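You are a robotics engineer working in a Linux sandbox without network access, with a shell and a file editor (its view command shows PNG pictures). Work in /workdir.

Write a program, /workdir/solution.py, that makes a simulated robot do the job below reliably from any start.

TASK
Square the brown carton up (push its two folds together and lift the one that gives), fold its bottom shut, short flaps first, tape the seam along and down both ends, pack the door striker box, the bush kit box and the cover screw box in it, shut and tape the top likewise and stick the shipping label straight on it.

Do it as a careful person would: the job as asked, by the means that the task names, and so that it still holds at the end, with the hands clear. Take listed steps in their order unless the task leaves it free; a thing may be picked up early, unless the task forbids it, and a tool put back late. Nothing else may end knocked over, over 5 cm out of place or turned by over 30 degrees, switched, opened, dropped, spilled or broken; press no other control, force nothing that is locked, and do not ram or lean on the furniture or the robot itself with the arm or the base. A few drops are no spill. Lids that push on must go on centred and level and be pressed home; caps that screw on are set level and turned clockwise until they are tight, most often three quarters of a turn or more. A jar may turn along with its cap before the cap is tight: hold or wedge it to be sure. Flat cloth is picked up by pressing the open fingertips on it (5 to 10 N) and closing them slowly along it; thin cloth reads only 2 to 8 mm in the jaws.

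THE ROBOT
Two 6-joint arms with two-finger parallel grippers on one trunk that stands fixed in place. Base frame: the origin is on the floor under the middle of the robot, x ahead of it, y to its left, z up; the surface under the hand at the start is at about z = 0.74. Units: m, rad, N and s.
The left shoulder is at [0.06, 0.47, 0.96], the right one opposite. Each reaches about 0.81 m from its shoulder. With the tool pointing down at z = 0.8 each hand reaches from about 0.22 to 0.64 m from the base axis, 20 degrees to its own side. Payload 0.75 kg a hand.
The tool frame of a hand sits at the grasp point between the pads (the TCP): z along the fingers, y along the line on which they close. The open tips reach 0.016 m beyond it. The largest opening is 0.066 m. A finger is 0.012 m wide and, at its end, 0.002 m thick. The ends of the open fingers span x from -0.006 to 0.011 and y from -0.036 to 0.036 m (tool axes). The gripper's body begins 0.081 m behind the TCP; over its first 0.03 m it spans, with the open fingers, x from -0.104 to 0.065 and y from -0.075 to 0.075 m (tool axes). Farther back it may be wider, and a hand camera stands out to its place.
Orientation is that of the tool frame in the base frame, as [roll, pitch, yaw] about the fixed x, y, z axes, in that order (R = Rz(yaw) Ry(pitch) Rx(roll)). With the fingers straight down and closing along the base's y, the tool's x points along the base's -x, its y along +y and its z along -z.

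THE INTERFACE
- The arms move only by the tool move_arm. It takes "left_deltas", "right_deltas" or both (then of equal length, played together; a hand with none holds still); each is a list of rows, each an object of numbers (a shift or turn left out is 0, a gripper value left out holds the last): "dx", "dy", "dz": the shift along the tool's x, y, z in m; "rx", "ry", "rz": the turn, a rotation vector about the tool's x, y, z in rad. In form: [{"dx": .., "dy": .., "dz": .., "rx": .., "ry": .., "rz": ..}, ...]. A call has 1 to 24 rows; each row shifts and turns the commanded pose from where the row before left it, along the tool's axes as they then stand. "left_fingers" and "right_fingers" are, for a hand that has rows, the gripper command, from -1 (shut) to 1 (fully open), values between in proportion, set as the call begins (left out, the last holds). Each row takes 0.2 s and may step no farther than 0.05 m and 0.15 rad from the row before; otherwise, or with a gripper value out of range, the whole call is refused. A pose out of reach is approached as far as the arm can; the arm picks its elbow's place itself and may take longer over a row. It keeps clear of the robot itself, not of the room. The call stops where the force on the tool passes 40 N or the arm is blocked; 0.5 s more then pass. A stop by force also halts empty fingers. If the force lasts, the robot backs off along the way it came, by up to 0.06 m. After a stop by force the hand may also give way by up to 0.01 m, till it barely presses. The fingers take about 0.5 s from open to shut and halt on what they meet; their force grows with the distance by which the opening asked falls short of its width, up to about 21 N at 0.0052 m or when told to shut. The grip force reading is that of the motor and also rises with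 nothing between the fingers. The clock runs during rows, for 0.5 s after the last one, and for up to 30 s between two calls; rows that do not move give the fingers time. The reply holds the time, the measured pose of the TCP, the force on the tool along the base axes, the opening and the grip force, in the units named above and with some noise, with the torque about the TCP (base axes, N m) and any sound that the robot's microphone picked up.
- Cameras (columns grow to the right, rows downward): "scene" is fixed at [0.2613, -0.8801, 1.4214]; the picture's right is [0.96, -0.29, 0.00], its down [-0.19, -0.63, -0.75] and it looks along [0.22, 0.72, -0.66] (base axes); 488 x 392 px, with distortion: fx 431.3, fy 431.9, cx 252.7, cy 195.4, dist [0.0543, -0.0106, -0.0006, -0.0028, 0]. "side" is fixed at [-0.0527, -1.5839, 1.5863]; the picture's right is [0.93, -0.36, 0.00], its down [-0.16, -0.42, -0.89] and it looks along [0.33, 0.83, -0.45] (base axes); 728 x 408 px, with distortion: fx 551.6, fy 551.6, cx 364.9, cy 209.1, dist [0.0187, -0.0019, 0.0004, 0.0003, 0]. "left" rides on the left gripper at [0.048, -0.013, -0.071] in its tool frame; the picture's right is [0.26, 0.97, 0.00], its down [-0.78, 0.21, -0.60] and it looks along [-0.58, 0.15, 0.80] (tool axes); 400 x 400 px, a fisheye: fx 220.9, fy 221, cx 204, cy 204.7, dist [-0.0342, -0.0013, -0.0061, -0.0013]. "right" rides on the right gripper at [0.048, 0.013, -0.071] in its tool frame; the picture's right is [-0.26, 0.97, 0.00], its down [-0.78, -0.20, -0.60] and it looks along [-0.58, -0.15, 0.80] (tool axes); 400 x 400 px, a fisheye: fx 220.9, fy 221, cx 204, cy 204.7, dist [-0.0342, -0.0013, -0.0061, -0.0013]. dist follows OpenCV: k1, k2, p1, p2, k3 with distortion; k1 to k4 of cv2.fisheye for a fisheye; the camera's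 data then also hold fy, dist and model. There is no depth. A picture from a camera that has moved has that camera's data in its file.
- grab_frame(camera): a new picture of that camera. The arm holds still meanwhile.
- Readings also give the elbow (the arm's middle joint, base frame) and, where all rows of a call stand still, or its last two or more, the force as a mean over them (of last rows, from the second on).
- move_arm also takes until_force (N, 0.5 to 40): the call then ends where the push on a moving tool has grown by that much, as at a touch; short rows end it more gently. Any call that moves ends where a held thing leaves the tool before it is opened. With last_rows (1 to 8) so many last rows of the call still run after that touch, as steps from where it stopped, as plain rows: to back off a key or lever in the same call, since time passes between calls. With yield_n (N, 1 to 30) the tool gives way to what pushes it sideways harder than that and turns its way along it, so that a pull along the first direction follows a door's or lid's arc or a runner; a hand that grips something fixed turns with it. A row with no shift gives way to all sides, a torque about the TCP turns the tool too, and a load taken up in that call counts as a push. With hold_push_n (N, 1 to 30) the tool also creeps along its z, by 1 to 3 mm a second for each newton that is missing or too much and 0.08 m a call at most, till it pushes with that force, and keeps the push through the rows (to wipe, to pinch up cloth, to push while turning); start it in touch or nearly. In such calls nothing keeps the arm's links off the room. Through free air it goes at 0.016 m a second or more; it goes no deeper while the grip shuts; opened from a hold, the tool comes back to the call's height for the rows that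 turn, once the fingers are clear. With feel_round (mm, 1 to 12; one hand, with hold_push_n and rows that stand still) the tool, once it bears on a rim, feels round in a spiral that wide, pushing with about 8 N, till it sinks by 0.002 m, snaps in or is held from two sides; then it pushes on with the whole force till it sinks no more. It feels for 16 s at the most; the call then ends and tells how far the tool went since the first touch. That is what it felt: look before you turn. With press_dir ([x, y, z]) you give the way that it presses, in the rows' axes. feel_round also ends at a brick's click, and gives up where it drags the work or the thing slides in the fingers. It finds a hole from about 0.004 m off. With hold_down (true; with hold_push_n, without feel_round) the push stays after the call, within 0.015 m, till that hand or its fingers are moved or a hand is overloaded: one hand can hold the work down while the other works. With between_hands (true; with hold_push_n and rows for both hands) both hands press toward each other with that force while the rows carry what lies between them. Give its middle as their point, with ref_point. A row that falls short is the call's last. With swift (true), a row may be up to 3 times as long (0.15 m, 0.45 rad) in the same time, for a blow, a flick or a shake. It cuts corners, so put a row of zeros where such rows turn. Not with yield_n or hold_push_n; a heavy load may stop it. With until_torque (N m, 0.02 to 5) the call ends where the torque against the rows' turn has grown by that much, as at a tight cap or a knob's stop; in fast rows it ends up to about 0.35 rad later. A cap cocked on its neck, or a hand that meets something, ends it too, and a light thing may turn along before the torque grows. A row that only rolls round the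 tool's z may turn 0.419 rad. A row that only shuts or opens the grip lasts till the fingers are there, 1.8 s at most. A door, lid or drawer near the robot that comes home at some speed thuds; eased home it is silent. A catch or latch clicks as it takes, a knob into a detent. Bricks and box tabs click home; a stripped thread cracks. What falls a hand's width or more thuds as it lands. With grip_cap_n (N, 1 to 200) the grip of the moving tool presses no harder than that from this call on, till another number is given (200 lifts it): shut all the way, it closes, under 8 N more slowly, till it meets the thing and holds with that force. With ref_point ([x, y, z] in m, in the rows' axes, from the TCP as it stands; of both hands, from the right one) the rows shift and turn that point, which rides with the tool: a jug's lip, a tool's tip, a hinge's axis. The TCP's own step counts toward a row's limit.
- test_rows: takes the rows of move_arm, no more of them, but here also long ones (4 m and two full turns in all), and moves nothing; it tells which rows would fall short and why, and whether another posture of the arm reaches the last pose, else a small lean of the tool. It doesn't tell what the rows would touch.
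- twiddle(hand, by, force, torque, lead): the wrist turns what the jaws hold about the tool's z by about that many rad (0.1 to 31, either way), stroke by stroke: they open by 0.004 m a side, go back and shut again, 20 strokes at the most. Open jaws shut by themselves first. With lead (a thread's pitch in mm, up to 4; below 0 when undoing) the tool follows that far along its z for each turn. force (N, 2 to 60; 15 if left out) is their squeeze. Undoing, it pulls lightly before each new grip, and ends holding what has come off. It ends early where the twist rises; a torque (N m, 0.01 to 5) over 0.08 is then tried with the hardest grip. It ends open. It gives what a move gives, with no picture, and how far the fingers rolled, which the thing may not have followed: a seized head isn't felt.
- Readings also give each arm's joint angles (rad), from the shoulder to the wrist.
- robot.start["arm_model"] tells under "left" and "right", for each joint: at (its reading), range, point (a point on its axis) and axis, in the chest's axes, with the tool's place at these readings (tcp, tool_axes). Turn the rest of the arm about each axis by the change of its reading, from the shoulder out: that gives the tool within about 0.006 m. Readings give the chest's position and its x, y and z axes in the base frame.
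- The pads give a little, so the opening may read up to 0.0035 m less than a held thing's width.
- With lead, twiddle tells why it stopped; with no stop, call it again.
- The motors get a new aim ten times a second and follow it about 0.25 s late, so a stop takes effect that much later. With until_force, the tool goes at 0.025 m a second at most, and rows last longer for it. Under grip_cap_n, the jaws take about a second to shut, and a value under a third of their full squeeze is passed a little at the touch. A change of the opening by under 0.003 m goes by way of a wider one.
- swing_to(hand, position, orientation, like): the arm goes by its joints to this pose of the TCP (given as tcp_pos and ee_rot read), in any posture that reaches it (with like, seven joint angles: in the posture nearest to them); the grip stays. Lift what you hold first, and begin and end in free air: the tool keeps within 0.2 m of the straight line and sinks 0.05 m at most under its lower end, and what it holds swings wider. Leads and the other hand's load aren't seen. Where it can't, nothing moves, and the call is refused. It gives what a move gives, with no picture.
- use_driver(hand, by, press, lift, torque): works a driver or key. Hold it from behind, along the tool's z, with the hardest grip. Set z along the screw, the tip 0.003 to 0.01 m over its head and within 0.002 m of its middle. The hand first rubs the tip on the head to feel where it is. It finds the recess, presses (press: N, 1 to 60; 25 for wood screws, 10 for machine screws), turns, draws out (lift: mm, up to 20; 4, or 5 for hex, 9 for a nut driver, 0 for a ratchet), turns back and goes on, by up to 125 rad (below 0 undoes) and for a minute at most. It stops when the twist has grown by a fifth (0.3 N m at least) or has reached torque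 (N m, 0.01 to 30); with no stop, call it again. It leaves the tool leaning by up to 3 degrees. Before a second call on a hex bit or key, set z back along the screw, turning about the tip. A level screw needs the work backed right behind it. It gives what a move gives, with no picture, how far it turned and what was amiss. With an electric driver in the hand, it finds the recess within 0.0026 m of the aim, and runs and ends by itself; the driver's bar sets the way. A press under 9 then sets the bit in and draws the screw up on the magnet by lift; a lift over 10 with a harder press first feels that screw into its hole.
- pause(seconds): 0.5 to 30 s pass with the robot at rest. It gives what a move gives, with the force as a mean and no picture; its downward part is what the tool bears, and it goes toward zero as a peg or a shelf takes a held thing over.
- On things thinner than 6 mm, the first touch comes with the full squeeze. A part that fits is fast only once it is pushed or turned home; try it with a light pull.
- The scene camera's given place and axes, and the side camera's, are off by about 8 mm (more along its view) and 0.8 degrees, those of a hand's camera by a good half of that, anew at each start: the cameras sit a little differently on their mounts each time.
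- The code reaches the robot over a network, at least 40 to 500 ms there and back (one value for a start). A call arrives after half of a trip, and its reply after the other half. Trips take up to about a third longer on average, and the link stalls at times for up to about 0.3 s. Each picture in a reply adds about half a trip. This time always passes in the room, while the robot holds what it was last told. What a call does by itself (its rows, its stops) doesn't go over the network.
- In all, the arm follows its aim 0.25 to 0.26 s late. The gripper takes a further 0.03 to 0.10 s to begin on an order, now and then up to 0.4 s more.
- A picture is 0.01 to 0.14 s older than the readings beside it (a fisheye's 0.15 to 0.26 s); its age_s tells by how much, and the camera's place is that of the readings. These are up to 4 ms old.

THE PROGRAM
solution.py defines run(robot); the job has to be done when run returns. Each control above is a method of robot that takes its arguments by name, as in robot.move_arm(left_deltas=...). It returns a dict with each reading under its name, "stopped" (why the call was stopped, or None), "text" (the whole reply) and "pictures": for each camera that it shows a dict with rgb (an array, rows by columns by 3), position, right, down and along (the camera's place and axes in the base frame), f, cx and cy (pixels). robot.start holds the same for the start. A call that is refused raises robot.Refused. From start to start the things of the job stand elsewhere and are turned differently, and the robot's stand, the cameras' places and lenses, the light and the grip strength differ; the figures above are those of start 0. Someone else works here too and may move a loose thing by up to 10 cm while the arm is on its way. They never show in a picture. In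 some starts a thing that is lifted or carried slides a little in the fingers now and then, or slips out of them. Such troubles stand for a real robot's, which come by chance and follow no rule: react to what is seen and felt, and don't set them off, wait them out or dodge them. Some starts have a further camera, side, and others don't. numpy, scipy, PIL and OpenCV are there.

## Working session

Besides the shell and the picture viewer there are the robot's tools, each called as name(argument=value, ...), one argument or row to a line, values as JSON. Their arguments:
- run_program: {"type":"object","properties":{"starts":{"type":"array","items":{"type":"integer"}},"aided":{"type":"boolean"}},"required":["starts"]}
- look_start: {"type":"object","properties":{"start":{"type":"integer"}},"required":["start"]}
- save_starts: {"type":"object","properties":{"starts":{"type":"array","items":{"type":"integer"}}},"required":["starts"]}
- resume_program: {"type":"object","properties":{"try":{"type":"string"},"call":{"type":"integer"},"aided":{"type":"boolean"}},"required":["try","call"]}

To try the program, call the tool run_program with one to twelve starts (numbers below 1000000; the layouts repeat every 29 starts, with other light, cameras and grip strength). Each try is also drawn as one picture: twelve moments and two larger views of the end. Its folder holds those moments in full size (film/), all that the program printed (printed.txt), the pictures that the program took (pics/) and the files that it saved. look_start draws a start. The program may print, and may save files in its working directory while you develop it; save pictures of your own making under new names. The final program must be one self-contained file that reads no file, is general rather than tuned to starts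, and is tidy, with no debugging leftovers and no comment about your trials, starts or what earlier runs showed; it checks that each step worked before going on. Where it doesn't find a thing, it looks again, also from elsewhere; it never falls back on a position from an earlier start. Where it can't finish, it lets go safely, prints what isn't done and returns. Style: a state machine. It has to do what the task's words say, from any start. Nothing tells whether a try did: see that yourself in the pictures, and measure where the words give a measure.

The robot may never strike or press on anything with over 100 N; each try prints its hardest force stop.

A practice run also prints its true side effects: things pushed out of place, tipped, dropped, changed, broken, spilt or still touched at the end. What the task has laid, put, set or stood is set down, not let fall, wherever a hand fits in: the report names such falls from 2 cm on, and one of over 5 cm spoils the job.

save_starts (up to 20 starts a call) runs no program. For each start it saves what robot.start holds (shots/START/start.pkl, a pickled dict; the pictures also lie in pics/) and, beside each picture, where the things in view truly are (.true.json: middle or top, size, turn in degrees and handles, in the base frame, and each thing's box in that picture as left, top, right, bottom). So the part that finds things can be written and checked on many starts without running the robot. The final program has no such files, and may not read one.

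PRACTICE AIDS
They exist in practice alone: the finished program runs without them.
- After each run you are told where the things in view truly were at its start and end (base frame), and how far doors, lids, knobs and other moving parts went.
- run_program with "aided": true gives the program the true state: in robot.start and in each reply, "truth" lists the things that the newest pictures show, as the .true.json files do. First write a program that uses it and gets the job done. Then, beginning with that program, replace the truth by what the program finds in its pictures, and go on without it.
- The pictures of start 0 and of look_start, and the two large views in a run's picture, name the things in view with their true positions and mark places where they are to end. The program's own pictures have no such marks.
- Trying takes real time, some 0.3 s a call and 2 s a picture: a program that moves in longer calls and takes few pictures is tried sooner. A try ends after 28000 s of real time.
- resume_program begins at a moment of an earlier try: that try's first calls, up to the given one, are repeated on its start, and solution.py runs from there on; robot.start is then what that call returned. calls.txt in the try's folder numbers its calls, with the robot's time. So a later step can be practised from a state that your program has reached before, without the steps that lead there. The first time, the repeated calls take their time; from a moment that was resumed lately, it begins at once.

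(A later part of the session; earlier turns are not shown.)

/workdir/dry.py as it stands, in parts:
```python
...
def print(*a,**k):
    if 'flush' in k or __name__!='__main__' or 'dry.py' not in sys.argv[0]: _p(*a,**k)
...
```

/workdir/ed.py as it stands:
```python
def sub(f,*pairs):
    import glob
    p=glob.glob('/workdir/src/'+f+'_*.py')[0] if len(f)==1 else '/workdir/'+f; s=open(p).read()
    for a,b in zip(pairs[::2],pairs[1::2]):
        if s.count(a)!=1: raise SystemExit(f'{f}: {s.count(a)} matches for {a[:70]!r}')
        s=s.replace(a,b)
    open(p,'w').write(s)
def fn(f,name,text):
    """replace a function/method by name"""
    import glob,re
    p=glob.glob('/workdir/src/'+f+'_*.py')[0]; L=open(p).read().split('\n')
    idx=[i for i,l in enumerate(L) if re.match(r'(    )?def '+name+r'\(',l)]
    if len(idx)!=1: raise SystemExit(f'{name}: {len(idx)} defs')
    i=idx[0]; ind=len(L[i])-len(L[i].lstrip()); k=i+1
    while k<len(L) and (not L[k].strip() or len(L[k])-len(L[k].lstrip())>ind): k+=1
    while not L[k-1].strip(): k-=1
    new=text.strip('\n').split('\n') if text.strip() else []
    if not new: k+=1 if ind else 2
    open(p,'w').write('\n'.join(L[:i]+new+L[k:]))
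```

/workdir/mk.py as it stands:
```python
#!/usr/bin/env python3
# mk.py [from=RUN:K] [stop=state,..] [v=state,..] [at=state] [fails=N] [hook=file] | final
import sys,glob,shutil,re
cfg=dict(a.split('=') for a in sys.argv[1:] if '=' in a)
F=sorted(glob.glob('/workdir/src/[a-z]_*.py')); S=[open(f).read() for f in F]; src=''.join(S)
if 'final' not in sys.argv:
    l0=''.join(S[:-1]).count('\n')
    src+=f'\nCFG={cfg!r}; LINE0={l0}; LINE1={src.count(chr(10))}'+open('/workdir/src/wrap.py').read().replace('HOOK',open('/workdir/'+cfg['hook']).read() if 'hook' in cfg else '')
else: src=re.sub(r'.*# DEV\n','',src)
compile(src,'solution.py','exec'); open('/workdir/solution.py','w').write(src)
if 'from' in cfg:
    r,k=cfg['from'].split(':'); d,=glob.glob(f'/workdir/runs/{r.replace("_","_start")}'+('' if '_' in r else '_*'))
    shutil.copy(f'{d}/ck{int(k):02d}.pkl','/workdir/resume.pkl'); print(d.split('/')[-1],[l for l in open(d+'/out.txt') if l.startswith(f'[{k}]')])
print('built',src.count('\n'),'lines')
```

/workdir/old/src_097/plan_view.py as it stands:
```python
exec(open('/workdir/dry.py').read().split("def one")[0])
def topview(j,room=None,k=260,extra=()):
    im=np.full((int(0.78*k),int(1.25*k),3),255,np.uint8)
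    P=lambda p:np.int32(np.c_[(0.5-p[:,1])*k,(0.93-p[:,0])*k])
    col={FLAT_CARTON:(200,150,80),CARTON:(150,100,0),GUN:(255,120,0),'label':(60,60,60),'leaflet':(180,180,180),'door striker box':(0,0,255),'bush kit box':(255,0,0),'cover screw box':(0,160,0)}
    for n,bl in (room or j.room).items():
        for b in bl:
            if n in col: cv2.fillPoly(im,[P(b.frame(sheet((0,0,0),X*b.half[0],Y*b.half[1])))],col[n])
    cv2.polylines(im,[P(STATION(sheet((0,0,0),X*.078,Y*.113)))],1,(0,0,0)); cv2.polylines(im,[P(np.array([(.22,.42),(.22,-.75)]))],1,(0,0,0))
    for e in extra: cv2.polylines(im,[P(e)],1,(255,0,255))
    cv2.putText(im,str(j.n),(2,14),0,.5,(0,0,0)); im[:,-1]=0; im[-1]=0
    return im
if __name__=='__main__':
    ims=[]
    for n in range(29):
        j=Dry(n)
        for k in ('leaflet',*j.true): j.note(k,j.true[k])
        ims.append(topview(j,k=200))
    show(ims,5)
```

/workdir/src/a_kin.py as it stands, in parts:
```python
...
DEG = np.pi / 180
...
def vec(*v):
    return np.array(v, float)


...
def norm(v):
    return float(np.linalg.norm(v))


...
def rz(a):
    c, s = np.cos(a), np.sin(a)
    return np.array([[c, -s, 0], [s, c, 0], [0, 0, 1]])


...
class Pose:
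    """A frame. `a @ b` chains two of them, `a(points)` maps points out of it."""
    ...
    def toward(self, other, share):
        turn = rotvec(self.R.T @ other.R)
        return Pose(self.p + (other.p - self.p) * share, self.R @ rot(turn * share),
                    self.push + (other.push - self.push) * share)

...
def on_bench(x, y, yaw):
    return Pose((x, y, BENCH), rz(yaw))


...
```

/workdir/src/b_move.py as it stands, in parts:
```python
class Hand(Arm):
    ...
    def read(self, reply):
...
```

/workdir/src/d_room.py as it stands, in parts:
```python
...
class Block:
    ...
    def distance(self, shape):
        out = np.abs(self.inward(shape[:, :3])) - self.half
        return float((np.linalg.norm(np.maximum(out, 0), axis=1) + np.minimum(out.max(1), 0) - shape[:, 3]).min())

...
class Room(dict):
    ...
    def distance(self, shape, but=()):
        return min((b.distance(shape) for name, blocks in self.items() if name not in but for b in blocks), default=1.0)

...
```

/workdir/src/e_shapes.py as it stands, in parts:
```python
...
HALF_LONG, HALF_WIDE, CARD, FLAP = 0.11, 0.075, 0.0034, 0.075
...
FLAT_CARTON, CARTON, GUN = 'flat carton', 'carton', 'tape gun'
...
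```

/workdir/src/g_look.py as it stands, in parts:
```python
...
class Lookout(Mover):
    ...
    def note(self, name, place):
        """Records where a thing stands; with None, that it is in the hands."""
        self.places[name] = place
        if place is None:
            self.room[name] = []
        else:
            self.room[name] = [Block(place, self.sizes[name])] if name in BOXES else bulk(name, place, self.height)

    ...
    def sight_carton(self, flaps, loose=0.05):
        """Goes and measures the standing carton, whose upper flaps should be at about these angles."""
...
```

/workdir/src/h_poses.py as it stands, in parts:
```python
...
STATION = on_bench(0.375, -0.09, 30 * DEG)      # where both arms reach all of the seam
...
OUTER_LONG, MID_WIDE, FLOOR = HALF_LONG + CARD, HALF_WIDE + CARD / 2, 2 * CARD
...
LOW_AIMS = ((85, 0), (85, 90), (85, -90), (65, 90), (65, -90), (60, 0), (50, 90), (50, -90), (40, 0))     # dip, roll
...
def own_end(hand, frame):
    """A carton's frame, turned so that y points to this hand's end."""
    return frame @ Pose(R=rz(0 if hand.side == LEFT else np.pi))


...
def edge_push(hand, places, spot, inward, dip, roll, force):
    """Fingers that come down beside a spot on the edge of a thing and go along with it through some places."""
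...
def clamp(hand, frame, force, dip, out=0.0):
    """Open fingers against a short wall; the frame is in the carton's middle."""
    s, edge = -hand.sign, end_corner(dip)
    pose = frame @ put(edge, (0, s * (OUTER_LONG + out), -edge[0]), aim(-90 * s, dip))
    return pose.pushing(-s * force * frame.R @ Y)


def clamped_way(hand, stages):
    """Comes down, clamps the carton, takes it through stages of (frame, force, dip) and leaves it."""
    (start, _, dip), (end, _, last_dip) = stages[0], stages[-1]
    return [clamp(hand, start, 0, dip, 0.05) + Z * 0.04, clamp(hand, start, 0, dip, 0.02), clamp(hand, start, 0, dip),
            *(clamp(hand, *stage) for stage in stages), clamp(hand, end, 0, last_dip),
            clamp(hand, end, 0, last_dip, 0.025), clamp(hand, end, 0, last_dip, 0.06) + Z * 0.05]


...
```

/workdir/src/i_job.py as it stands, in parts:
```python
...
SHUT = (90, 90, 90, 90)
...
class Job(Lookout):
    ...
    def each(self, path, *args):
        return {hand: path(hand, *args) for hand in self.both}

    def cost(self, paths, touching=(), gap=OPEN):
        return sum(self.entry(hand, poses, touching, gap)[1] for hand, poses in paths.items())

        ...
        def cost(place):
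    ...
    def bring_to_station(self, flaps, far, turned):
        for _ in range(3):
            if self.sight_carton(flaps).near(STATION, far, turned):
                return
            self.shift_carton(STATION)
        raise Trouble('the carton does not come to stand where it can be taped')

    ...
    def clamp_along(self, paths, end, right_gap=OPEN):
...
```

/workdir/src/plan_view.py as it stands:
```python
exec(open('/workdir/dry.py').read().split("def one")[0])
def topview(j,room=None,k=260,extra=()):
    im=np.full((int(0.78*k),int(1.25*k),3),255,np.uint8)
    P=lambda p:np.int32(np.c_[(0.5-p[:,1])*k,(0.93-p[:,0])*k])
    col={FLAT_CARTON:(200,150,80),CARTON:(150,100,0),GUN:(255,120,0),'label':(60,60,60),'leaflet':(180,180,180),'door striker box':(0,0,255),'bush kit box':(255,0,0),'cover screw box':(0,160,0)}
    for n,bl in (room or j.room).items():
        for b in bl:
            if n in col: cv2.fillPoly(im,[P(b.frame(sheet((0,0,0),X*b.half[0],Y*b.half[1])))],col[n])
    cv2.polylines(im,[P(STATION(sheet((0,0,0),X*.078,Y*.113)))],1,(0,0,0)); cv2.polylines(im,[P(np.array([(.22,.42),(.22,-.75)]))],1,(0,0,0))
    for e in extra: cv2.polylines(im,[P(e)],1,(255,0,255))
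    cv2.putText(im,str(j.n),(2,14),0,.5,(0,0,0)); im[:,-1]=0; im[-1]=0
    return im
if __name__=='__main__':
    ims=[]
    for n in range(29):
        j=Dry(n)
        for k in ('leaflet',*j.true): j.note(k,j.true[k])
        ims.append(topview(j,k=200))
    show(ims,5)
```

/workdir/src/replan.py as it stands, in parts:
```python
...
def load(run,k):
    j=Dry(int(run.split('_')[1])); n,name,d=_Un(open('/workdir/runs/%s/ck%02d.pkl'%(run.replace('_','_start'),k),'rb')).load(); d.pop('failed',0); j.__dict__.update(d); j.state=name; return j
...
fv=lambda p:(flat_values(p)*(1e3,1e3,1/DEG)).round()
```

resume_program(
  try="097_start68",
  call=384,
  aided=true,
)

```text
start 68: the program ran to its end; ended at 783 s after 137 calls; force stops 0; side effects: none; picture: runs/105_start68/film.png
truly, at the start (base frame, m): brown carton middle [0.377, -0.143, 0.742], turned -95.0 degrees; door striker box middle [0.345, 0.22, 0.761], turned -132.0 degrees; brown carton inside top [0.333, -0.139, 0.818], turned -95.0 degrees; bush kit box middle [0.414, 0.053, 0.758], turned 33.0 degrees; cover screw box middle [0.561, 0.041, 0.755], turned -4.0 degrees; shipping label middle [0.648, 0.117, 0.815], turned -89.0 degrees; brown carton left wall middle [0.38, -0.108, 0.748], turned to 2.0 degrees (shut 90.0, open 0.0); brown carton left top flap middle [0.465, -0.115, 0.748], turned to 0.0 degrees (shut 90.0, open 0.0); brown carton front top flap middle [0.466, -0.15, 0.742], turned to 0.0 degrees (shut 90.0, open 0.0); brown carton left bottom flap middle [0.295, -0.101, 0.748], turned to 0.0 degrees (shut 90.0, open 0.0); brown carton front bottom flap middle [0.289, -0.136, 0.742], turned to 0.0 degrees (shut 90.0, open 0.0); brown carton back wall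 middle [0.365, -0.292, 0.751], turned to 178.0 degrees (shut 90.0, open 0.0); brown carton back top flap middle [0.453, -0.3, 0.751], turned to 0.0 degrees (shut 90.0, open 0.0); brown carton back bottom flap middle [0.276, -0.285, 0.751], turned to 0.0 degrees (shut 90.0, open 0.0); brown carton right wall middle [0.362, -0.328, 0.744], turned to 2.0 degrees (shut 90.0, open 0.0); brown carton right top flap middle [0.447, -0.335, 0.744], turned to -0.0 degrees (shut 90.0, open 0.0)
truly, at the end (base frame, m): brown carton middle [0.309, -0.126, 0.866], turned -60.0 degrees; door striker box middle [0.345, 0.22, 0.761], turned -132.0 degrees; brown carton inside top [0.375, -0.088, 0.911], turned -60.0 degrees; bush kit box middle [0.482, 0.26, 0.758], turned -82.0 degrees; cover screw box middle [0.52, 0.136, 0.755], turned -90.0 degrees; shipping label middle [0.648, 0.117, 0.815], turned -89.0 degrees; brown carton left wall middle [0.32, 0.006, 0.866], turned to 87.6 degrees (shut 90.0, open 0.0); brown carton right wall middle [0.433, -0.186, 0.866], turned to 87.6 degrees (shut 90.0, open 0.0); brown carton left bottom flap middle [0.338, -0.027, 0.913], turned to 89.9 degrees (shut 90.0, open 0.0); brown carton right bottom flap middle [0.415, -0.153, 0.913], turned to 89.9 degrees (shut 90.0, open 0.0); brown carton right top flap middle [0.433, -0.187, 0.782], turned to -0.0 degrees (shut 90.0, open 0.0); brown carton left top flap middle [0.32, 0.006, 0.782], turned to 1.1 degrees (shut 90.0, open 0.0); brown carton front bottom flap middle [0.342, -0.107, 0.917], turned to 89.8 degrees (shut 90.0, open 0.0); brown carton back bottom flap middle [0.411, -0.073, 0.917], turned to 90.2 degrees (shut 90.0, open 0.0); brown carton back wall middle [0.444,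 -0.054, 0.866], turned to 92.4 degrees (shut 90.0, open 0.0); brown carton front top flap middle [0.309, -0.126, 0.778], turned to 0.9 degrees (shut 90.0, open 0.0)
truly, parts that move: brown carton left wall turns from 90 (shut) to 0 (open) degrees: 2 at the start, 2 to 87.7 on the way, 87.6 at the end; brown carton left top flap turns from 90 (shut) to 0 (open) degrees: 0 at the start, 0 to 1.3 on the way, 1.1 at the end; brown carton front top flap turns from 90 (shut) to 0 (open) degrees: 0 at the start, 0 to 1.8 on the way, 0.9 at the end; brown carton left bottom flap turns from 90 (shut) to 0 (open) degrees: 0 at the start, 0 to 90 on the way, 89.9 at the end; brown carton front bottom flap turns from 90 (shut) to 0 (open) degrees: 0 at the start, 0 to 90.3 on the way, 89.8 at the end; brown carton back wall turns from 90 (shut) to 0 (open) degrees: 178 at the start, 92.3 to 178 on the way, 92.4 at the end; brown carton back top flap turns from 90 (shut) to 0 (open) degrees: 0 at the start, -0.9 to 0.3 on the way, 0.3 at the end; brown carton back bottom flap turns from 90 (shut) to 0 (open) degrees: 0 at the start, 0 to 90.3 on the way, 90.2 at the end
```

```bash
cd /workdir && cat runs/105_start68/out.txt | cut -c1-200
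```

```text
[23] check_tape #384 t598 r0
  #393 carton True (376,-91) 30.1 op93 (90,90,91,90) | T yaw-60 tilt90 bbf=90.3 fbf=90.1 ftf=1.1 in[0.375,-0.089,0.911] lbf=90 ltf=1.3 lw=87.7 rbf=90 rw=87.7
   taped 21 50 57
   taped 21 26 27
   taped 21 0 1
check_tape: the carton cannot be turned round
   at Trouble [('check_tape', 731), ('turn_round', 747)]
  #405 T yaw-60 tilt90 bbf=90.3 fbf=90.1 ftf=1.1 in[0.375,-0.089,0.911] lbf=90 ltf=1.3 lw=87.7 rbf=90 rw=87.7
[24] trouble #405
[25] recover #405 t620 r18
[26] take_gun #410 t625 r21
  #417 carton True (375,-91) 30.7 op93 (88,90,88,90) | T yaw-60 tilt90 bbf=90.3 fbf=90.1 ftf=1.2 in[0.375,-0.089,0.911] lbf=90 ltf=1.3 lw=87.7 rbf=90 rw=87.7
  #422 measure tape gun True (569,-544) 77 err (2,2)-0.1
  #425 measure tape gun True (570,-543) 77 err (3,3)-0.2
  #433 measure tape gun True (569,-558) 77 err (3,3)0.1
  #437 measure tape gun True (570,-558) 77 err (4,3)0.0
   grasp   (-54,-468,-150)  F(-3,3,4) g21.8 
   in hand 0.98 [-0.4 -2.8  0.5  1.2 -1.9  0.1]
   up      (-5,-185,-27) true(-5,-191,-27) rot(-1,0,0) F(-1,0,-8) g21.8 
[27] tape_near_end #445 t679 r76
   roll    (0,-123,-44) true(1,-130,-43) rot(-1,0,0) F(3,-4,-9) g21.8 
   roll    (1,-123,-43) true(2,-130,-44) rot(-1,0,1) F(4,-4,-8) g21.8 
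   roll    (1,-123,-42) true(1,-130,-44) rot(-1,0,1) F(2,-7,-9) g21.8 
   roll    (2,-123,-42) true(0,-130,-44) rot(-1,0,1) F(2,-5,-9) g21.8  rip
   roll    (0,-122,-2) true(-2,-130,-20) rot(-2,0,6) F(-1,-5,-10) g22.9  rip rip
   roll    (-1,-127,-1) true(1,-134,-19) rot(-1,0,6) F(-3,1,-4) g22.9  rip rip
[28] tape_seam #460 t690 r92
   in hand 0.85 [ 1.2 -2.1 -0.3 -1.6 -0.3  0.4]
   land    (-3,-88,10) true(-5,-92,12) rot(3,-1,0) F(1,-1,2) g21.8 
   roll    (-1,4,10) true(-4,2,13) rot(2,-2,-1) F(-2,-4,2) g21.8  rip, rip
   roll    (0,109,9) true(0,104,12) rot(4,-1,0) F(-3,-4,2) g21.8  rip, rip, rip
[29] tape_far_end #470 t709 r113
   in hand 0.84 [ 1.  -1.3 -1.2 -1.  -0.   0.2]
   round   (1,133,-9) true(-3,131,-9) rot(1,-2,0) F(-4,-8,-2) g21.8 
   roll    (1,122,-17) true(-4,124,-18) rot(1,-2,-1) F(5,12,-7) g21.8  rip
   roll    (1,122,-30) true(-4,124,-34) rot(2,-2,-2) F(1,7,-2) g22.0  rip
   roll    (1,120,-50) true(-5,123,-58) rot(1,-2,-3) F(-2,3,-1) g22.3  rip
[30] cut_tape #482 t724 r133
   roll    (5,113,-51) true(2,135,-59) rot(1,-2,-8) F(5,7,-6) g23.5  rip
   roll    (7,113,-51) true(4,138,-58) rot(2,-2,-8) F(5,8,-5) g23.5  rip
   roll    (-1,152,-48) true(-5,176,-55) rot(2,-2,-8) F(-5,-6,-4) g23.5  rip
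   roll    (-1,182,-48) true(-5,205,-55) rot(2,-2,-8) F(-3,-8,-3) g23.5  rip
  #491 L615 r(220,167,1047)e(-1,0,-1)F(1,-10,-4)g23.5 l(414,-27,931)e(0,0,5)F(-3,3,15)g2.2 heard: snap
   roll    (-1,223,-48) true(-4,246,-54) rot(1,-1,-8) F(-4,-9,-4) g23.5  rip snap
   roll    (-1,235,-48) true(-4,258,-55) rot(1,-1,-8) F(-5,-10,-5) g23.5  rip snap
[31] lay_gun_down #494 t737 r151
   in hand 0.82 [ 0.2 -2.3 -0.6 -0.6 -0.1  0. ]
  #504 measure tape gun True (574,-552) 76 err (3,3)0.4
[32] check_tape #504 t761 r177
  #513 carton True (376,-89) 30.0 op93 (90,90,90,90) | T yaw-60 tilt90 bbf=90.2 fbf=89.8 in[0.375,-0.088,0.911] lbf=89.9 ltf=1.1 lw=87.6 rbf=89.9 rw=87.6
   taped 21 52 57
   taped 21 27 28
   taped 21 56 59
[33] turn_over #519 t782 r195
  #521 T yaw-60 tilt90 bbf=90.2 fbf=89.8 in[0.375,-0.088,0.911] lbf=89.9 ltf=1.1 lw=87.6 rbf=89.9 rw=87.6
END t782 r196 left: 6
```

```bash
cd /workdir && export OMP_NUM_THREADS=1 OPENBLAS_NUM_THREADS=1 && cat src/replan.py; cat src/d_room.py
```

```text
exec(open('/workdir/src/plan_view.py').read().split("if __name__")[0]); print=_p
class _Un(pickle.Unpickler):
    def persistent_load(s,n): return globals()[n]
def load(run,k):
    j=Dry(int(run.split('_')[1])); n,name,d=_Un(open('/workdir/runs/%s/ck%02d.pkl'%(run.replace('_','_start'),k),'rb')).load(); d.pop('failed',0); j.__dict__.update(d); j.state=name; return j
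Dev=Dry
fv=lambda p:(flat_values(p)*(1e3,1e3,1/DEG)).round()


# ---------------------------------------------------------------- keeping clear

PALM = np.array([(-0.002, y, -0.084, 0.022) for y in (-0.056, -0.028, 0, 0.028, 0.056)] + [
    (-0.013, 0, -0.113, 0.03), (-0.095, 0, -0.114, 0.032), (0.05, 0, -0.079, 0.024), (0, 0, -0.15, 0.036)])
FINGER = np.array([(0.0025, 0.002, 0.008, 0.008), (0.003, 0.008, -0.015, 0.014), (0.003, 0.016, -0.045, 0.024)])


def balls(frame, shape):
    """A shape, given as rows of (x, y, z, radius), moved into a frame."""
    return np.c_[frame(shape[:, :3]), shape[:, 3]]


def rod(a, b, radius, count):
    return np.c_[np.linspace(a, b, count), np.full(count, radius)]


def arm_shape(arm, q, gap=OPEN, held=np.zeros((0, 4))):
    elbow, wrist, _, tool = arm.chain(q + arm.zeros)
    finger = FINGER + (0, gap / 2, 0, 0)
    hand = balls(tool, np.vstack([PALM, finger, finger * (1, -1, 1, 1), held]))
    return balls(arm.foot, np.vstack([rod(arm.shoulder, elbow, 0.05, 7), rod(elbow, wrist, 0.042, 8), hand]))


def between(a, b):
    """The clear distance between two shapes."""
    return float((np.linalg.norm(a[:, None, :3] - b[:, :3], axis=2) - a[:, None, 3] - b[:, 3]).min())


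class Block:
    """An upright box: its frame lies in the middle of its underside."""

    def __init__(self, frame, size):
        self.frame, self.half = frame, np.array(size) / 2
        self.inward = (frame + Z * self.half[2]).inv

    def distance(self, shape):
        out = np.abs(self.inward(shape[:, :3])) - self.half
        return float((np.linalg.norm(np.maximum(out, 0), axis=1) + np.minimum(out.max(1), 0) - shape[:, 3]).min())

    def footprint(self):
        xs, ys = np.meshgrid(*(np.linspace(-h, h, int(h / 0.01) + 2) for h in self.half[:2]))
        return balls(self.frame, np.c_[xs.ravel(), ys.ravel(), np.tile((0.015, 0), (xs.size, 1))])


class Room(dict):
    """What is in the way: lists of blocks, by name."""

    def distance(self, shape, but=()):
        return min((b.distance(shape) for name, blocks in self.items() if name not in but for b in blocks), default=1.0)

    def space(self, block, but=()):
        """How far a block that stands on the bench is from the things round it."""
        return self.distance(block.footprint(), ('bench', *but))


FURNITURE = {'bench': [Block(Pose((0.62, 0, 0)), (0.8, 3, BENCH))],
             'walls': [Block(Pose((-0.3, 0, 0)), (0.24, 3, 2)), Block(Pose((1.1, 0, 0)), (0.24, 3, 2))],
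             'stand': [Block(Pose((-0.02, 0, 0.76)), (0.43, 1.24, 0.072))]
             + [Block(Pose((0.04, y, 0.83)), (0.2, 0.16, 0.15)) for y in (-0.47, 0.47)]}
UPPER, FORE, PAST_ELBOW, PAST_WRIST, TO_PALM = slice(0, 7), slice(7, 13), slice(7, None), slice(15, None), slice(7, 24)


class Mover(Body):
    """A body that finds its way past the things in the room and past itself."""

    def __init__(self, robot):
        super().__init__(robot)
        self.room, self.margin = Room(FURNITURE), 0.04
        self.dice = np.random.default_rng(0)
        self.rest = {hand: vec(-0.5, -0.65, 2.0, 0, 1.5, 0) for hand in self.hands.values()}

    def other(self, hand):
        return self.left if hand is self.right else self.right

    def shape(self, hand, q=None, gap=None):
        return arm_shape(hand, hand.goal if q is None else q, hand.gap if gap is None else gap, hand.held)

    def clearance(self, hand, q, others=None, touching=(), gap=None):
        """How far an arm is from the room, itself and the shape `others`; its fingers may touch some things."""
        shape = self.shape(hand, q, gap)
        gaps = [self.room.distance(shape[PAST_ELBOW], touching), between(shape[PAST_WRIST], shape[UPPER]) + 0.02,
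                between(shape[PAST_WRIST], shape[FORE]) + 0.045]
        gaps += [block.distance(shape[TO_PALM]) + 0.015 for name in touching for block in self.room.get(name, [])]
        return min(gaps + ([] if others is None else [between(shape, others)]))

    def entry(self, hand, poses, touching=(), gap=None, least=0.003):
        """The best posture in which to begin a path, and its cost: infinite if the path cannot be followed."""
        best = None, np.inf
        for start in hand.solutions(poses[0]) if max(map(hand.stretch, poses)) < 1.02 else []:
            track, lean = hand.rehearse(start, poses, hand.bears_at) or (None, 0)
            if track is not None:
                room = min(self.clearance(hand, q, None, touching, gap) for q in [*track[::2], track[-1]])
                cost = 0.1 * np.abs(start - hand.goal).sum() + 0.2 * np.abs(np.diff(track, axis=0)).sum() + 30 * lean \
                    + 200 * max(0, 0.015 - room) + 3 * max(0, 0.3 - np.abs(track[:, 4]).min())
                if room > least and cost < best[1]:
                    best = start, cost
        return best

    def route(self, hand, goal, others):
        """Postures that lead to the goal through free air, or None."""
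        ends = [(q, self.clearance(hand, q, others) - 0.002) for q in (hand.goal, goal)]

        def free(q):
            need = min(self.margin, *(room + 0.02 * np.abs(q - end)[:5].max() for end, room in ends))
            return self.clearance(hand, q, others) > need

        for attempt in range(400 if ends[1][1] > -0.02 and between(self.shape(hand, goal), others) > 0.005 else 0):
            wild = min(attempt / 60, 1)
            shares = np.sort(self.dice.uniform(-0.3, 1.3, min(attempt, 1 + attempt % 2))).clip(0, 1)
            vias = [hand.goal + (goal - hand.goal) * s - np.eye(6)[1] * self.dice.uniform(0.1, 0.3 + wild)
                    + self.dice.normal(size=6) * vec(0.5, 0, 0.4, 0.5, 0.5, 0.5) * wild for s in shares]
            way = [hand.goal, *(np.clip(q, JOINT_MIN + 0.1, JOINT_MAX - 0.1) for q in vias), goal]
            if all(map(free, way[1:-1])) and all(map(free, self.dice.permutation(self.steps(hand, way, 0.5)))):
                return way
        return None

    def steps(self, hand, way, pace=1.0):
        """A way by the joints, cut into steps of a row each."""
        found = []
        for a, b in zip(way, way[1:]):
            poses = [hand.read_pose(q) for q in np.linspace(a, b, 7)]
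            need = max(max(d / 0.045, turn / 0.14) for d, turn in (p.apart(o) for p, o in zip(poses, poses[1:])))
            found += list(np.linspace(a, b, int(max(6 * need, np.abs(b - a).max() / 0.2) / pace) + 2)[1:])
        return found

    def swing(self, hand, q, splits=2):
        hand.trim = np.zeros(6)
        before = hand.goal, hand.trail
        pose = hand.command(q)
        try:
            reply = self.robot.swing_to(hand=hand.side, position=pose.p.tolist(), like=np.insert(q, 2, 0).tolist(),
                                        orientation=Rotation.from_matrix(pose.R).as_euler('xyz').tolist())
        except self.robot.Refused:
            hand.goal, hand.trail = before
            if splits:
                return self.swing(hand, (hand.goal + q) / 2, splits - 1) and self.swing(hand, q, splits - 1)
            return self.play({hand: [(step,) for step in self.steps(hand, [hand.goal, q], 0.5)]})
        hand.told = pose
        self.moved = [hand]  # DEV
        self.take(reply)
        return not reply['stopped']

    def run_way(self, hand, way):
        """Goes by rows; only the stretches on which the wrist is nearly straight are swung by the joints."""
        hand.trim, marked = np.zeros(6), [(None, way[0])]
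        for leg, ends in enumerate(zip(way, way[1:])):
            for q in self.steps(hand, ends, 0.6 if len(hand.held) else 1):
                marked.append((leg if min(abs(q[4]), abs(marked[-1][1][4])) < 0.3 else None, q))
        stretches = ((leg, [(q,) for _, q in steps]) for leg, steps in groupby(marked[1:], key=first))
        went = all(self.play({hand: track}) if leg is None else self.swing(hand, *track[-1]) for leg, track in stretches)
        if not went or np.abs(hand.q - way[-1]).max() > 0.25:
            hand.goal = hand.q.copy()
            raise Trouble(f'the {hand.side} arm was stopped on its way')

    def travel(self, goals):
        """Brings hands to postures through free air; a hand that is in the way goes to rest."""
        goals, rested = dict(goals), False
        while goals:
            for hand in list(goals):
                way = self.route(hand, goals[hand], self.shape(self.other(hand)))
                if way:
                    if np.abs(goals.pop(hand) - hand.goal).max() > 1e-3:
                        self.run_way(hand, way)
                    break
            else:
                other = self.other(hand)
                way = None if rested or other.busy else self.route(other, self.rest[other], self.shape(hand))
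                if not way:
                    raise Trouble(f'the {hand.side} arm finds no free way')
                self.run_way(other, way)
                rested = True

    def entries(self, paths, touching=()):
        goals = {hand: self.entry(hand, poses, touching, least=-0.02)[0] for hand, poses in paths.items()}
        if any(q is None for q in goals.values()):
            raise Trouble('the work is out of reach')
        return goals

    def enter(self, paths, touching=(), gaps=None):
        """Brings hands to where their paths begin, in postures from which they can follow them.
        An idle hand that is near the other's path goes to rest."""
        if gaps:
            self.grip(gaps)
        goals = self.entries(paths, touching)
        for hand, poses in paths.items():
            other, postures = self.other(hand), (hand.solve(pose, goals[hand]) for pose in poses)
            if other not in paths and not other.busy \
                    and any(q is not None and between(self.shape(hand, q), self.shape(other)) < 0.025 for q in postures):
                goals = {other: self.rest[other], **goals}
        self.travel(goals)
```

```bash
cd /workdir && export OMP_NUM_THREADS=1 OPENBLAS_NUM_THREADS=1 && grep -n "check_tape" runs/097_start100/out.txt; cat > /tmp/t.py <<'E'
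import sys; sys.argv=['x']
exec(open('/workdir/src/replan.py').read())
for run,k in (('097_68',23),):
  j=load(run,k)
  for h in (j.height,):
    start=j.places[CARTON]; z=h-0.02; print(h, fv(start))
    cur=start
    for spot,inward,heading in (((-0.045, OUTER_LONG + 0.004, z), -Y, 70), ((MID_WIDE + 0.006, 0.085, z), -X, 180)):
        places=[cur.toward(start@Pose(R=rz(heading*DEG)),s) for s in np.linspace(0,1,9)]
        j.note(CARTON,cur)
        for hand in j.both:
            pl=[own_end(hand,p) for p in places]; o=[]
            print(hand.side,heading,[(p(vec(*spot))[:2].round(2).tolist()) for p in pl[::4]],max(norm(p(vec(*spot))-hand.shoulder) for p in pl).round(2))
            for dip,roll in LOW_AIMS:
                path=edge_push(hand,pl,vec(*spot),inward,dip,roll,2)
                o.append(None if not path else (round(max(map(hand.stretch,path)),2),round(j.cost({hand:path},['bench',CARTON],0),1)))
            print('  ',o)
        cur=places[-1]
E
python3 /tmp/t.py; grep -n "def bulk" -A22 src/*.py | cut -d- -f3-; grep -n "height" src/g_look.py
```

```text
71:[19] check_tape #337 t632 r587
130:[32] check_tape #602 t1120 r1006
0.18106809792173167 [372. -92.  30.]
src/e_shapes.py:91:def bulk(name, place, height=0.18):
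    """The room that a thing takes up."""
    parts = {FLAT_CARTON: [(HALF_WIDE, 0, (0.37, 0.252, 0.012))], CARTON: [(0, 0, (0.157, 0.227, height))],
             GUN: [(-0.09, -0.018, (0.125, 0.024, 0.046)), (0.028, 0.009, (0.12, 0.1, 0.058)), (0.11, -0.035, (0.09, 0.06, 0.058))],
             'label': [(FEEDER_SET, 0, FEEDER), (-0.035, 0, (0.03, LABEL[1], FEEDER[2]))],
             'leaflet': [(0.095 + 0.018 * k, 0, (0.19 - 0.036 * k, 0.42, 0.067 * (k + 1))) for k in range(4)]}
    return [Block(place @ Pose((x, y, 0)), size) for x, y, size in parts[name]]
22:            self.room[name] = [Block(place, self.sizes[name])] if name in BOXES else bulk(name, place, self.height)
25:    def height(self):
195:            target = self.places[CARTON](0, 0, self.height / 2)Traceback (most recent call last):
  File "/tmp/t.py", line 13, in <module>
    print(hand.side,heading,[(p(vec(*spot))[:2].round(2).tolist()) for p in pl[::4]],max(norm(p(vec(*spot))-hand.shoulder) for p in pl).round(2))
                                                                                     ^^^^^^^^^^^^^^^^^^^^^^^^^^^^^^^^^^^^^^^^^^^^^^^^^^^^^^^^
AttributeError: 'float' object has no attribute 'round'
```

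```bash
cd /workdir && export OMP_NUM_THREADS=1 OPENBLAS_NUM_THREADS=1 && cat > /tmp/t.py <<'E'
import sys; sys.argv=['x']
exec(open('/workdir/src/replan.py').read())
for run,k in (('097_68',23),('097_100',32)):
  j=load(run,k)
  for h in (j.height,):
    start=j.places[CARTON]; z=h-0.02; print(h, fv(start))
    cur=start
    for spot,inward,heading in (((-0.045, OUTER_LONG + 0.004, z), -Y, 70), ((MID_WIDE + 0.006, 0.085, z), -X, 180)):
        places=[cur.toward(start@Pose(R=rz(heading*DEG)),s) for s in np.linspace(0,1,9)]
        j.note(CARTON,cur)
        for hand in j.both:
            pl=[own_end(hand,p) for p in places]; o=[]
            print(hand.side,heading,[(p(vec(*spot))[:2].round(2).tolist()) for p in pl[::4]],round(max(norm(p(vec(*spot))-hand.shoulder) for p in pl),2))
            for dip,roll in LOW_AIMS:
                path=edge_push(hand,pl,vec(*spot),inward,dip,roll,2)
                o.append(None if not path else (round(max(map(hand.stretch,path)),2),round(j.cost({hand:path},['bench',CARTON],0),1)))
            print('  ',o)
        cur=places[-1]
E
python3 /tmp/t.py
```

```text
0.18106809792173167 [372. -92.  30.]
left 70 [[0.28, -0.01], [0.25, -0.08], [0.26, -0.16]] 0.66
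   [None, (1.12, inf), (1.12, inf), (1.0, np.float64(1.3)), (1.0, np.float64(1.7)), None, (0.91, np.float64(0.9)), (0.91, np.float64(1.2)), (0.86, np.float64(2.0))]
right 70 [[0.47, -0.17], [0.5, -0.1], [0.48, -0.03]] 0.61
   [(1.07, inf), (1.07, inf), (1.06, inf), None, None, None, None, None, None]
left 180 [[0.27, -0.02], [0.26, -0.13], [0.34, -0.21]] 0.74
   [None, (1.25, inf), (1.25, inf), (1.12, inf), (1.12, inf), None, (1.04, inf), (1.03, inf), None]
right 180 [[0.47, -0.16], [0.48, -0.05], [0.4, 0.02]] 0.61
   [(1.06, inf), (1.05, inf), (1.05, inf), None, None, None, None, None, None]
0.10883155936121407 [378. -85.  29.]
left 70 [[0.28, -0.0], [0.25, -0.07], [0.27, -0.15]] 0.66
   [None, (1.07, inf), (1.07, inf), (0.95, np.float64(0.9)), (0.95, np.float64(1.2)), None, (0.86, np.float64(1.8)), (0.86, np.float64(2.1)), (0.81, np.float64(3.1))]
right 70 [[0.47, -0.17], [0.5, -0.1], [0.49, -0.02]] 0.63
   [(1.05, inf), (1.05, inf), (1.04, inf), None, None, None, None, None, None]
left 180 [[0.28, -0.02], [0.27, -0.12], [0.35, -0.2]] 0.74
   [None, (1.2, inf), (1.2, inf), (1.08, inf), (1.08, inf), None, (0.99, np.float64(2.0)), (0.99, np.float64(2.3)), None]
right 180 [[0.47, -0.15], [0.49, -0.05], [0.41, 0.03]] 0.63
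   [(1.04, inf), (1.03, inf), (1.03, inf), None, None, None, None, None, None]
```

```bash
cd /workdir && export OMP_NUM_THREADS=1 OPENBLAS_NUM_THREADS=1 && cat > /tmp/t.py <<'E'
import sys; sys.argv=['x']
exec(open('/workdir/src/replan.py').read())
for run,k in (('097_68',23),('097_100',32)):
  j=load(run,k); j.room[CARTON]=[]
  for x,y in ((0.375,-0.09),(0.35,-0.05),(0.33,-0.02)):
   for dip in (30,45,60):
    for half in (OUTER_LONG,MID_WIDE):
      o=[]
      for yaw in range(-75,76,15):
        f=on_bench(x,y,yaw*DEG)+Z*(j.middle+0.015)
        c=[j.cost({h:[clamp(h,f,0,dip,half-OUTER_LONG+0.04)+Z*0.03,clamp(h,f,0,dip,half-OUTER_LONG)]}) for h in j.both]
        o.append('%d:%s'%(yaw,''.join('-' if a>20 else str(min(9,int(a))) for a in c)))
      print(run,x,y,dip,round(half,2),*o)
E
python3 /tmp/t.py
```

```text
097_68 0.375 -0.09 30 0.11 -75:-0 -60:-0 -45:-0 -30:00 -15:00 0:00 15:00 30:00 45:00 60:0- 75:0-
097_68 0.375 -0.09 30 0.08 -75:-0 -60:-0 -45:-0 -30:00 -15:00 0:00 15:00 30:00 45:00 60:0- 75:0-
097_68 0.375 -0.09 45 0.11 -75:-0 -60:-0 -45:-1 -30:01 -15:00 0:00 15:00 30:10 45:00 60:0- 75:0-
097_68 0.375 -0.09 45 0.08 -75:-0 -60:-0 -45:-1 -30:01 -15:00 0:00 15:00 30:10 45:00 60:0- 75:0-
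097_68 0.375 -0.09 60 0.11 -75:-0 -60:-0 -45:-0 -30:00 -15:00 0:00 15:00 30:00 45:00 60:0- 75:0-
097_68 0.375 -0.09 60 0.08 -75:-0 -60:-0 -45:-0 -30:00 -15:00 0:00 15:00 30:00 45:00 60:00 75:0-
097_68 0.35 -0.05 30 0.11 -75:-0 -60:-0 -45:-0 -30:00 -15:00 0:00 15:00 30:00 45:00 60:0- 75:0-
097_68 0.35 -0.05 30 0.08 -75:-0 -60:-0 -45:00 -30:00 -15:00 0:00 15:00 30:00 45:00 60:0- 75:0-
097_68 0.35 -0.05 45 0.11 -75:-0 -60:-0 -45:-0 -30:02 -15:00 0:00 15:00 30:10 45:00 60:0- 75:0-
097_68 0.35 -0.05 45 0.08 -75:-0 -60:-0 -45:01 -30:02 -15:00 0:00 15:00 30:10 45:00 60:0- 75:0-
097_68 0.35 -0.05 60 0.11 -75:-0 -60:-0 -45:-0 -30:00 -15:00 0:00 15:00 30:00 45:00 60:0- 75:0-
097_68 0.35 -0.05 60 0.08 -75:-0 -60:-0 -45:00 -30:00 -15:00 0:00 15:00 30:00 45:00 60:00 75:0-
097_68 0.33 -0.02 30 0.11 -75:-0 -60:-0 -45:00 -30:00 -15:00 0:00 15:00 30:00 45:00 60:0- 75:0-
097_68 0.33 -0.02 30 0.08 -75:-0 -60:-0 -45:00 -30:00 -15:00 0:00 15:00 30:00 45:00 60:0- 75:0-
097_68 0.33 -0.02 45 0.11 -75:-0 -60:-0 -45:00 -30:01 -15:00 0:00 15:00 30:20 45:00 60:0- 75:0-
097_68 0.33 -0.02 45 0.08 -75:-0 -60:-0 -45:00 -30:01 -15:00 0:00 15:00 30:10 45:00 60:0- 75:0-
097_68 0.33 -0.02 60 0.11 -75:-0 -60:-0 -45:00 -30:00 -15:00 0:00 15:00 30:00 45:00 60:0- 75:0-
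097_68 0.33 -0.02 60 0.08 -75:-0 -60:-0 -45:00 -30:00 -15:00 0:00 15:00 30:00 45:00 60:00 75:0-
097_100 0.375 -0.09 30 0.11 -75:-- -60:-- -45:-- -30:00 -15:00 0:00 15:00 30:00 45:-0 60:-- 75:--
097_100 0.375 -0.09 30 0.08 -75:-- -60:-- -45:-- -30:00 -15:00 0:00 15:00 30:00 45:-0 60:-- 75:--
097_100 0.375 -0.09 45 0.11 -75:-- -60:-- -45:-- -30:00 -15:00 0:00 15:00 30:10 45:-0 60:-- 75:--
097_100 0.375 -0.09 45 0.08 -75:-- -60:-- -45:-0 -30:00 -15:00 0:00 15:00 30:10 45:00 60:-- 75:--
097_100 0.375 -0.09 60 0.11 -75:-1 -60:-1 -45:-1 -30:01 -15:00 0:00 15:00 30:00 45:00 60:1- 75:1-
097_100 0.375 -0.09 60 0.08 -75:-0 -60:-0 -45:-1 -30:01 -15:00 0:00 15:00 30:00 45:00 60:00 75:0-
097_100 0.35 -0.05 30 0.11 -75:-- -60:-- -45:-- -30:0- -15:00 0:00 15:00 30:-0 45:-0 60:-- 75:--
097_100 0.35 -0.05 30 0.08 -75:-- -60:-- -45:1- -30:00 -15:00 0:00 15:00 30:00 45:-0 60:-- 75:--
097_100 0.35 -0.05 45 0.11 -75:-- -60:-- -45:0- -30:01 -15:00 0:00 15:00 30:10 45:-0 60:-- 75:--
097_100 0.35 -0.05 45 0.08 -75:-- -60:-- -45:0- -30:00 -15:00 0:00 15:00 30:10 45:-0 60:-0 75:--
097_100 0.35 -0.05 60 0.11 -75:-- -60:-- -45:02 -30:01 -15:00 0:00 15:00 30:10 45:10 60:-0 75:--
097_100 0.35 -0.05 60 0.08 -75:-1 -60:-1 -45:00 -30:01 -15:00 0:00 15:00 30:00 45:00 60:10 75:1-
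097_100 0.33 -0.02 30 0.11 -75:-- -60:-- -45:1- -30:0- -15:00 0:00 15:00 30:-0 45:-0 60:-- 75:--
097_100 0.33 -0.02 30 0.08 -75:-- -60:-- -45:0- -30:0- -15:00 0:00 15:00 30:-0 45:-0 60:-- 75:--
097_100 0.33 -0.02 45 0.11 -75:-- -60:-- -45:0- -30:0- -15:00 0:00 15:00 30:-0 45:-0 60:-- 75:--
097_100 0.33 -0.02 45 0.08 -75:-- -60:-- -45:0- -30:01 -15:00 0:00 15:00 30:10 45:-0 60:-0 75:--
097_100 0.33 -0.02 60 0.11 -75:-- -60:-- -45:0- -30:02 -15:00 0:00 15:00 30:20 45:-0 60:-0 75:--
097_100 0.33 -0.02 60 0.08 -75:-2 -60:-2 -45:01 -30:01 -15:00 0:00 15:00 30:10 45:10 60:20 75:2-
```

```bash
cd /workdir && cat src/g_look.py
```

```text
LOOKS = {GUN: ('red', lying_gun_faces), 'label': ('white', label_faces)}


class Lookout(Mover):
    """A body that looks for the things of the job and keeps track of where they are."""

    def __init__(self, robot):
        super().__init__(robot)
        self.fixed = [camera for camera in ('scene', 'side') if camera in robot.start['pictures']]
        self.mounts, self.places, self.views = {}, {}, []
        self.sizes = {name: size for name, (_, size) in BOXES.items()}
        self.middle, self.opening, self.flaps = None, FLAT, np.zeros(4)

    def note(self, name, place):
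        """Records where a thing stands; with None, that it is in the hands."""
        self.places[name] = place
        if place is None:
            self.room[name] = []
        else:
            self.room[name] = [Block(place, self.sizes[name])] if name in BOXES else bulk(name, place, self.height)

    @property
    def height(self):
        return 0 if self.middle is None else self.middle + LONG_HINGE + CARD / 2 + FLAP * max(np.cos(self.flaps).max(), 0)

    def picture(self, camera):
        if camera in HANDS:
            self.wait(0.5)
        robot_shape = np.vstack([self.shape(hand, hand.q) for hand in self.hands.values()])
        view = View(self.robot.grab_frame(camera=camera)['pictures'][camera], self.hands.get(camera), robot_shape)
        view.pose = self.mounts.get(camera, view.pose)
        return view

    def viewpoints(self, hand, target, distance, slope, but=()):
        """Postures from which a hand's camera sees a point, the handiest first."""
        home, options = hand.heading(target), []
        free_sight = axes(vec(-0.22, -0.06 * hand.sign, 0.97), x=X).T
        for side, rise, roll, far in product((0, -30, 30, -60, 60), (0, -15, 15, -30, 30), (0, -45, 45, -100, 100), (1, 1.3)):
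            sight = aim(home + side, slope + rise, roll)
            lens = target - sight[:, 2] * distance * far
            for q in hand.solutions(put(hand.lens.p, lens, sight @ free_sight)) if slope + rise >= 25 else []:
                options.append((abs(side) / 50 + abs(rise) / 12 + 3 * far + 0.5 * np.abs(q - hand.goal).sum(), q, lens))
        for _, q, lens in sorted(options, key=first):
            others = self.shape(self.other(hand)) if self.other(hand).busy else None
            if abs(q[4]) > 0.35 and self.clearance(hand, q, others) > self.margin + 0.01 \
                    and self.room.distance(rod(lens, target, 0, 12)[:-2], ('bench', 'unseen', *but)) > 0.005:
                yield q

    def look(self, hand, target, distance, slope, but=()):
        q = next(self.viewpoints(hand, target, distance, slope, but), None)
        if q is not None:
            self.travel({hand: q})
        return self.picture(hand.side)

    def nearest_hand(self, point):
        return min(self.hands.values(), key=lambda hand: norm(point - hand.shoulder) + hand.busy)

    def stand_back(self):
        self.travel({hand: q for hand, q in self.rest.items() if not hand.busy})

    def sweep(self, ys=(0.0, 0.25, -0.25, -0.55)):
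        """Pictures of the bench from one place after the other."""
        self.stand_back()
        yield from map(self.picture, self.fixed)
        for y, x in product(ys, (0.35, 0.58)):
            target = vec(x, y, BENCH)
            yield self.look(self.nearest_hand(target), target, 0.4, 55, but=self.room)

    def search(self, name, spot, first=()):
        """Finds a thing, looking again and from elsewhere if need be."""
        for view in chain(first, self.sweep()):
            place = spot(view)
            if place is not None:
                self.note(name, place)
                return place
        raise Trouble(f'the {name} is nowhere to be seen')

    def choose_rest(self, view):
        """Rest postures that hide least of the bench from a fixed camera."""
        bench = level_grid((0.27, -0.65), (0.7, 0.4), 0.04, BENCH).reshape(-1, 3)

        def seen(hand, q):
            view.cover = balls(view.pose.inv, self.shape(hand, q))
            return view.shows(bench).mean() + 0.02 * q[0]

        for hand, rest in self.rest.items():
            self.rest[hand] = max((np.r_[a, rest[1:]] for a in (0.4, 0, -0.4, -0.8, -1.2)), key=lambda q: seen(hand, q))

    def spotter(self, name):
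        if name in BOXES:
            return lambda view: spot_box(view, *BOXES[name], self.room.get(GUN, []))
        return {FLAT_CARTON: spot_flat, GUN: spot_gun, 'label': spot_label, 'leaflet': spot_leaflet}[name]

    def measure(self, name, views):
        """Fits a thing in close views, at its known place or else where it is spotted; True if it is there."""
        for guess in chain([self.places[name]], map(self.spotter(name), views)):
            if guess is None:
                continue
            if name in BOXES:
                colour, upright = BOXES[name]
                fits = [(*fit_place(views, colour, lambda p: cuboid(p, size), guess), size) for size in (upright, upright[[0, 2, 1]])]
                fit, place, size = fits[int(fits[1][0].share > fits[0][0].share + 0.15)]
            elif name == FLAT_CARTON:
                fit, place = fit_flat(views, guess)
            else:
                fit, place = fit_place(views, *LOOKS[name], guess)
            if fit.share > 0.6 and fit.doubt[:2].max() < 0.004:
                if name in BOXES:
                    self.sizes[name] = size
                self.note(name, place)
                return True
        return False

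    def sight(self, name):
        """Goes and measures where a thing lies."""
        for _ in range(3):
            if self.places.get(name) is not None:
                flat = name == FLAT_CARTON
                target = self.places[name](HALF_WIDE * flat, 0, FEEDER[2] if name == 'label' else 0.02)
                hands = self.hands.values() if flat else [self.nearest_hand(target)]
                distance = {FLAT_CARTON: 0.33, GUN: 0.27}.get(name, 0.2)
                if self.measure(name, [self.look(hand, target, distance, 60, but=[name]) for hand in hands]):
                    return self.places[name]
            self.search(name, self.spotter(name))
        raise Trouble(f'the {name} cannot be measured')

    def approaches(self, hand, name):
        """Yields the place of a thing for a hand to go to, till a look from there finds that it has not been moved."""
        confirmed = False
        for _ in range(5):
            place = self.places[name]
            yield place
            if not (self.measure(name, [self.picture(hand.side)]) or confirmed):
                confirmed = self.sight(name).near(place, 0.01, 8)
            elif self.places[name].near(place, 0.01, 8):
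                return
        raise Trouble(f'the {name} does not keep its place')

    def sight_fallen_gun(self):
        """Goes and finds the gun's place and rest after it has left the fingers."""
        self.room[GUN] = [Block(on_bench(0.5, -0.6, 0), (0.56, 0.7, 0.16))]
        for view in self.sweep((-0.5, -0.75, -0.25, 0.1)):
            for slope, spot in product((70, 50), (p for p in red_spots(view, 0.001) if norm(p - self.right.shoulder) < 0.72)):
                found = fallen_gun(self.look(self.right, spot, 0.38, slope, [GUN]))
                if found:
                    self.room[GUN] = [Block(found[0], (0.31, 0.12, balls(found[1], GUN_BALLS)[:, 2:].sum(1).max()))]
                    return found
        raise Trouble('the tape gun is nowhere to be seen')

    def learn_arms(self):
        """Finds the errors of both arms from pictures of the flat carton."""
        place, views = self.places[FLAT_CARTON], []
        for hand in self.hands.values():
            target = place(HALF_WIDE, 0, 0) - Y * hand.sign * 0.04
            postures = most_telling(hand, list(self.viewpoints(hand, target, 0.28, 65, but=[FLAT_CARTON])), 7)
            while postures:
                postures.sort(key=lambda q: -np.abs(q - hand.goal).sum())
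                self.travel({hand: postures.pop()})
                views.append(self.picture(hand.side))
            self.travel({hand: self.rest[hand]})
        fit, place = calibrate(views, place, (45, 25, 12, 6, 3))
        fit, place = calibrate(views, right_way_round(views, place), (45, 25, 12, 6, 3, 3))
        if np.sort(fit.shares)[1] < 0.7:
            for hand in self.hands.values():
                hand.set_errors(np.zeros(16))
            raise Trouble('the pictures of the flat carton do not agree')
        self.note(FLAT_CARTON, place)

    def measure_carton(self, views, loose):
        """Fits the standing carton: its place, how square it is and, within `loose`, its upper flaps."""
        def faces(place, opening=self.opening, flaps=self.flaps):
            lower = np.full(4, 0 if self.middle > UPRIGHT else np.pi / 2)
            return carton_faces(place + Z * self.middle, opening, flaps, lower)

        known = self.places[CARTON]
        spotted = (match(v, colour_mask(v, 'brown'), faces, known.p, 0.16, known.yaw + turns(-60, 61, 6), 0.005, 0.02)[1]
                   for v in views[::-1])
        for guess in chain([known], spotted):
            fit = Fit(views, 'brown', lambda v: faces(on_bench(*v[:3]), v[3], v[4:]),
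                      np.r_[flat_values(guess), self.opening, self.flaps], [0.03, 0.03, 0.2, 0.15] + [loose] * 4,
                      (24, 12, 6, 3, 3))
            if fit.share > 0.6:
                self.opening, self.flaps = fit.values[3], fit.values[4:]
                self.note(CARTON, on_bench(*fit.values[:3]))
                return True
        return False

    def sight_carton(self, flaps, loose=0.05):
        """Goes and measures the standing carton, whose upper flaps should be at about these angles."""
        for slope in (45, 60):
            self.flaps = np.array(flaps) * DEG
            self.note(CARTON, self.places[CARTON])
            target = self.places[CARTON](0, 0, self.height / 2)
            self.views = [self.look(hand, target, 0.33, slope, but=[CARTON]) for hand in self.hands.values() if not hand.busy]
            self.views.append(self.picture('scene'))
            if self.measure_carton(self.views, loose):
                return self.places[CARTON]
        raise Trouble('the carton does not stand as it should')
```

```bash
cd /workdir && python3 - <<'E'
from ed import *
fn('h','shifting','''
def shifting(hand, start, end, middle, force, dip=30, reach=OUTER_LONG):
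    frames = [start.toward(end, s) @ Pose((0, hand.sign * (reach - OUTER_LONG), middle + 0.018)) for s in np.linspace(0, 1, 7)]
    return clamped_way(hand, [(frame, force, dip) for frame in (frames[0] - Z * 0.008, *frames, frames[-1] - Z * 0.008)])
''')
fn('i','shift_carton','''
    def shift_carton(self, end, *clamping):
        self.clamp_along(self.each(shifting, self.places[CARTON], end, self.middle, 10 if self.packed else 6, *clamping), end)
''')
fn('i','turn_round','''
    def turn_round(self):
        """Turns the shut carton end for end, if there is room, clamping its short and its long walls in turn.
        The tape takes best on the end where the gun begins."""
        pivot, across = on_bench(0.35, -0.05, 45 * DEG), Pose(R=rz(-np.pi / 2))
        if self.room.distance(np.array([[*pivot(0, 0, 0.03), 0.145]]), ['bench', CARTON]) > 0:
            self.shift_carton(pivot, 60)
            self.places[CARTON] = self.sight_carton(SHUT) @ across
            try:
                self.shift_carton(Pose(STATION.p, rz(60 * DEG)), 60, HALF_WIDE + CARD)
            finally:
                self.note(CARTON, self.places[CARTON] @ across)
            self.bring_to_station(SHUT, 0.015, 5)
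''')
E
./mk.py from=097_68:23 fails=3 stop=take_gun
```

```text
097_start68 ['[23] check_tape #384 t597 r592\n']
built 2596 lines
```

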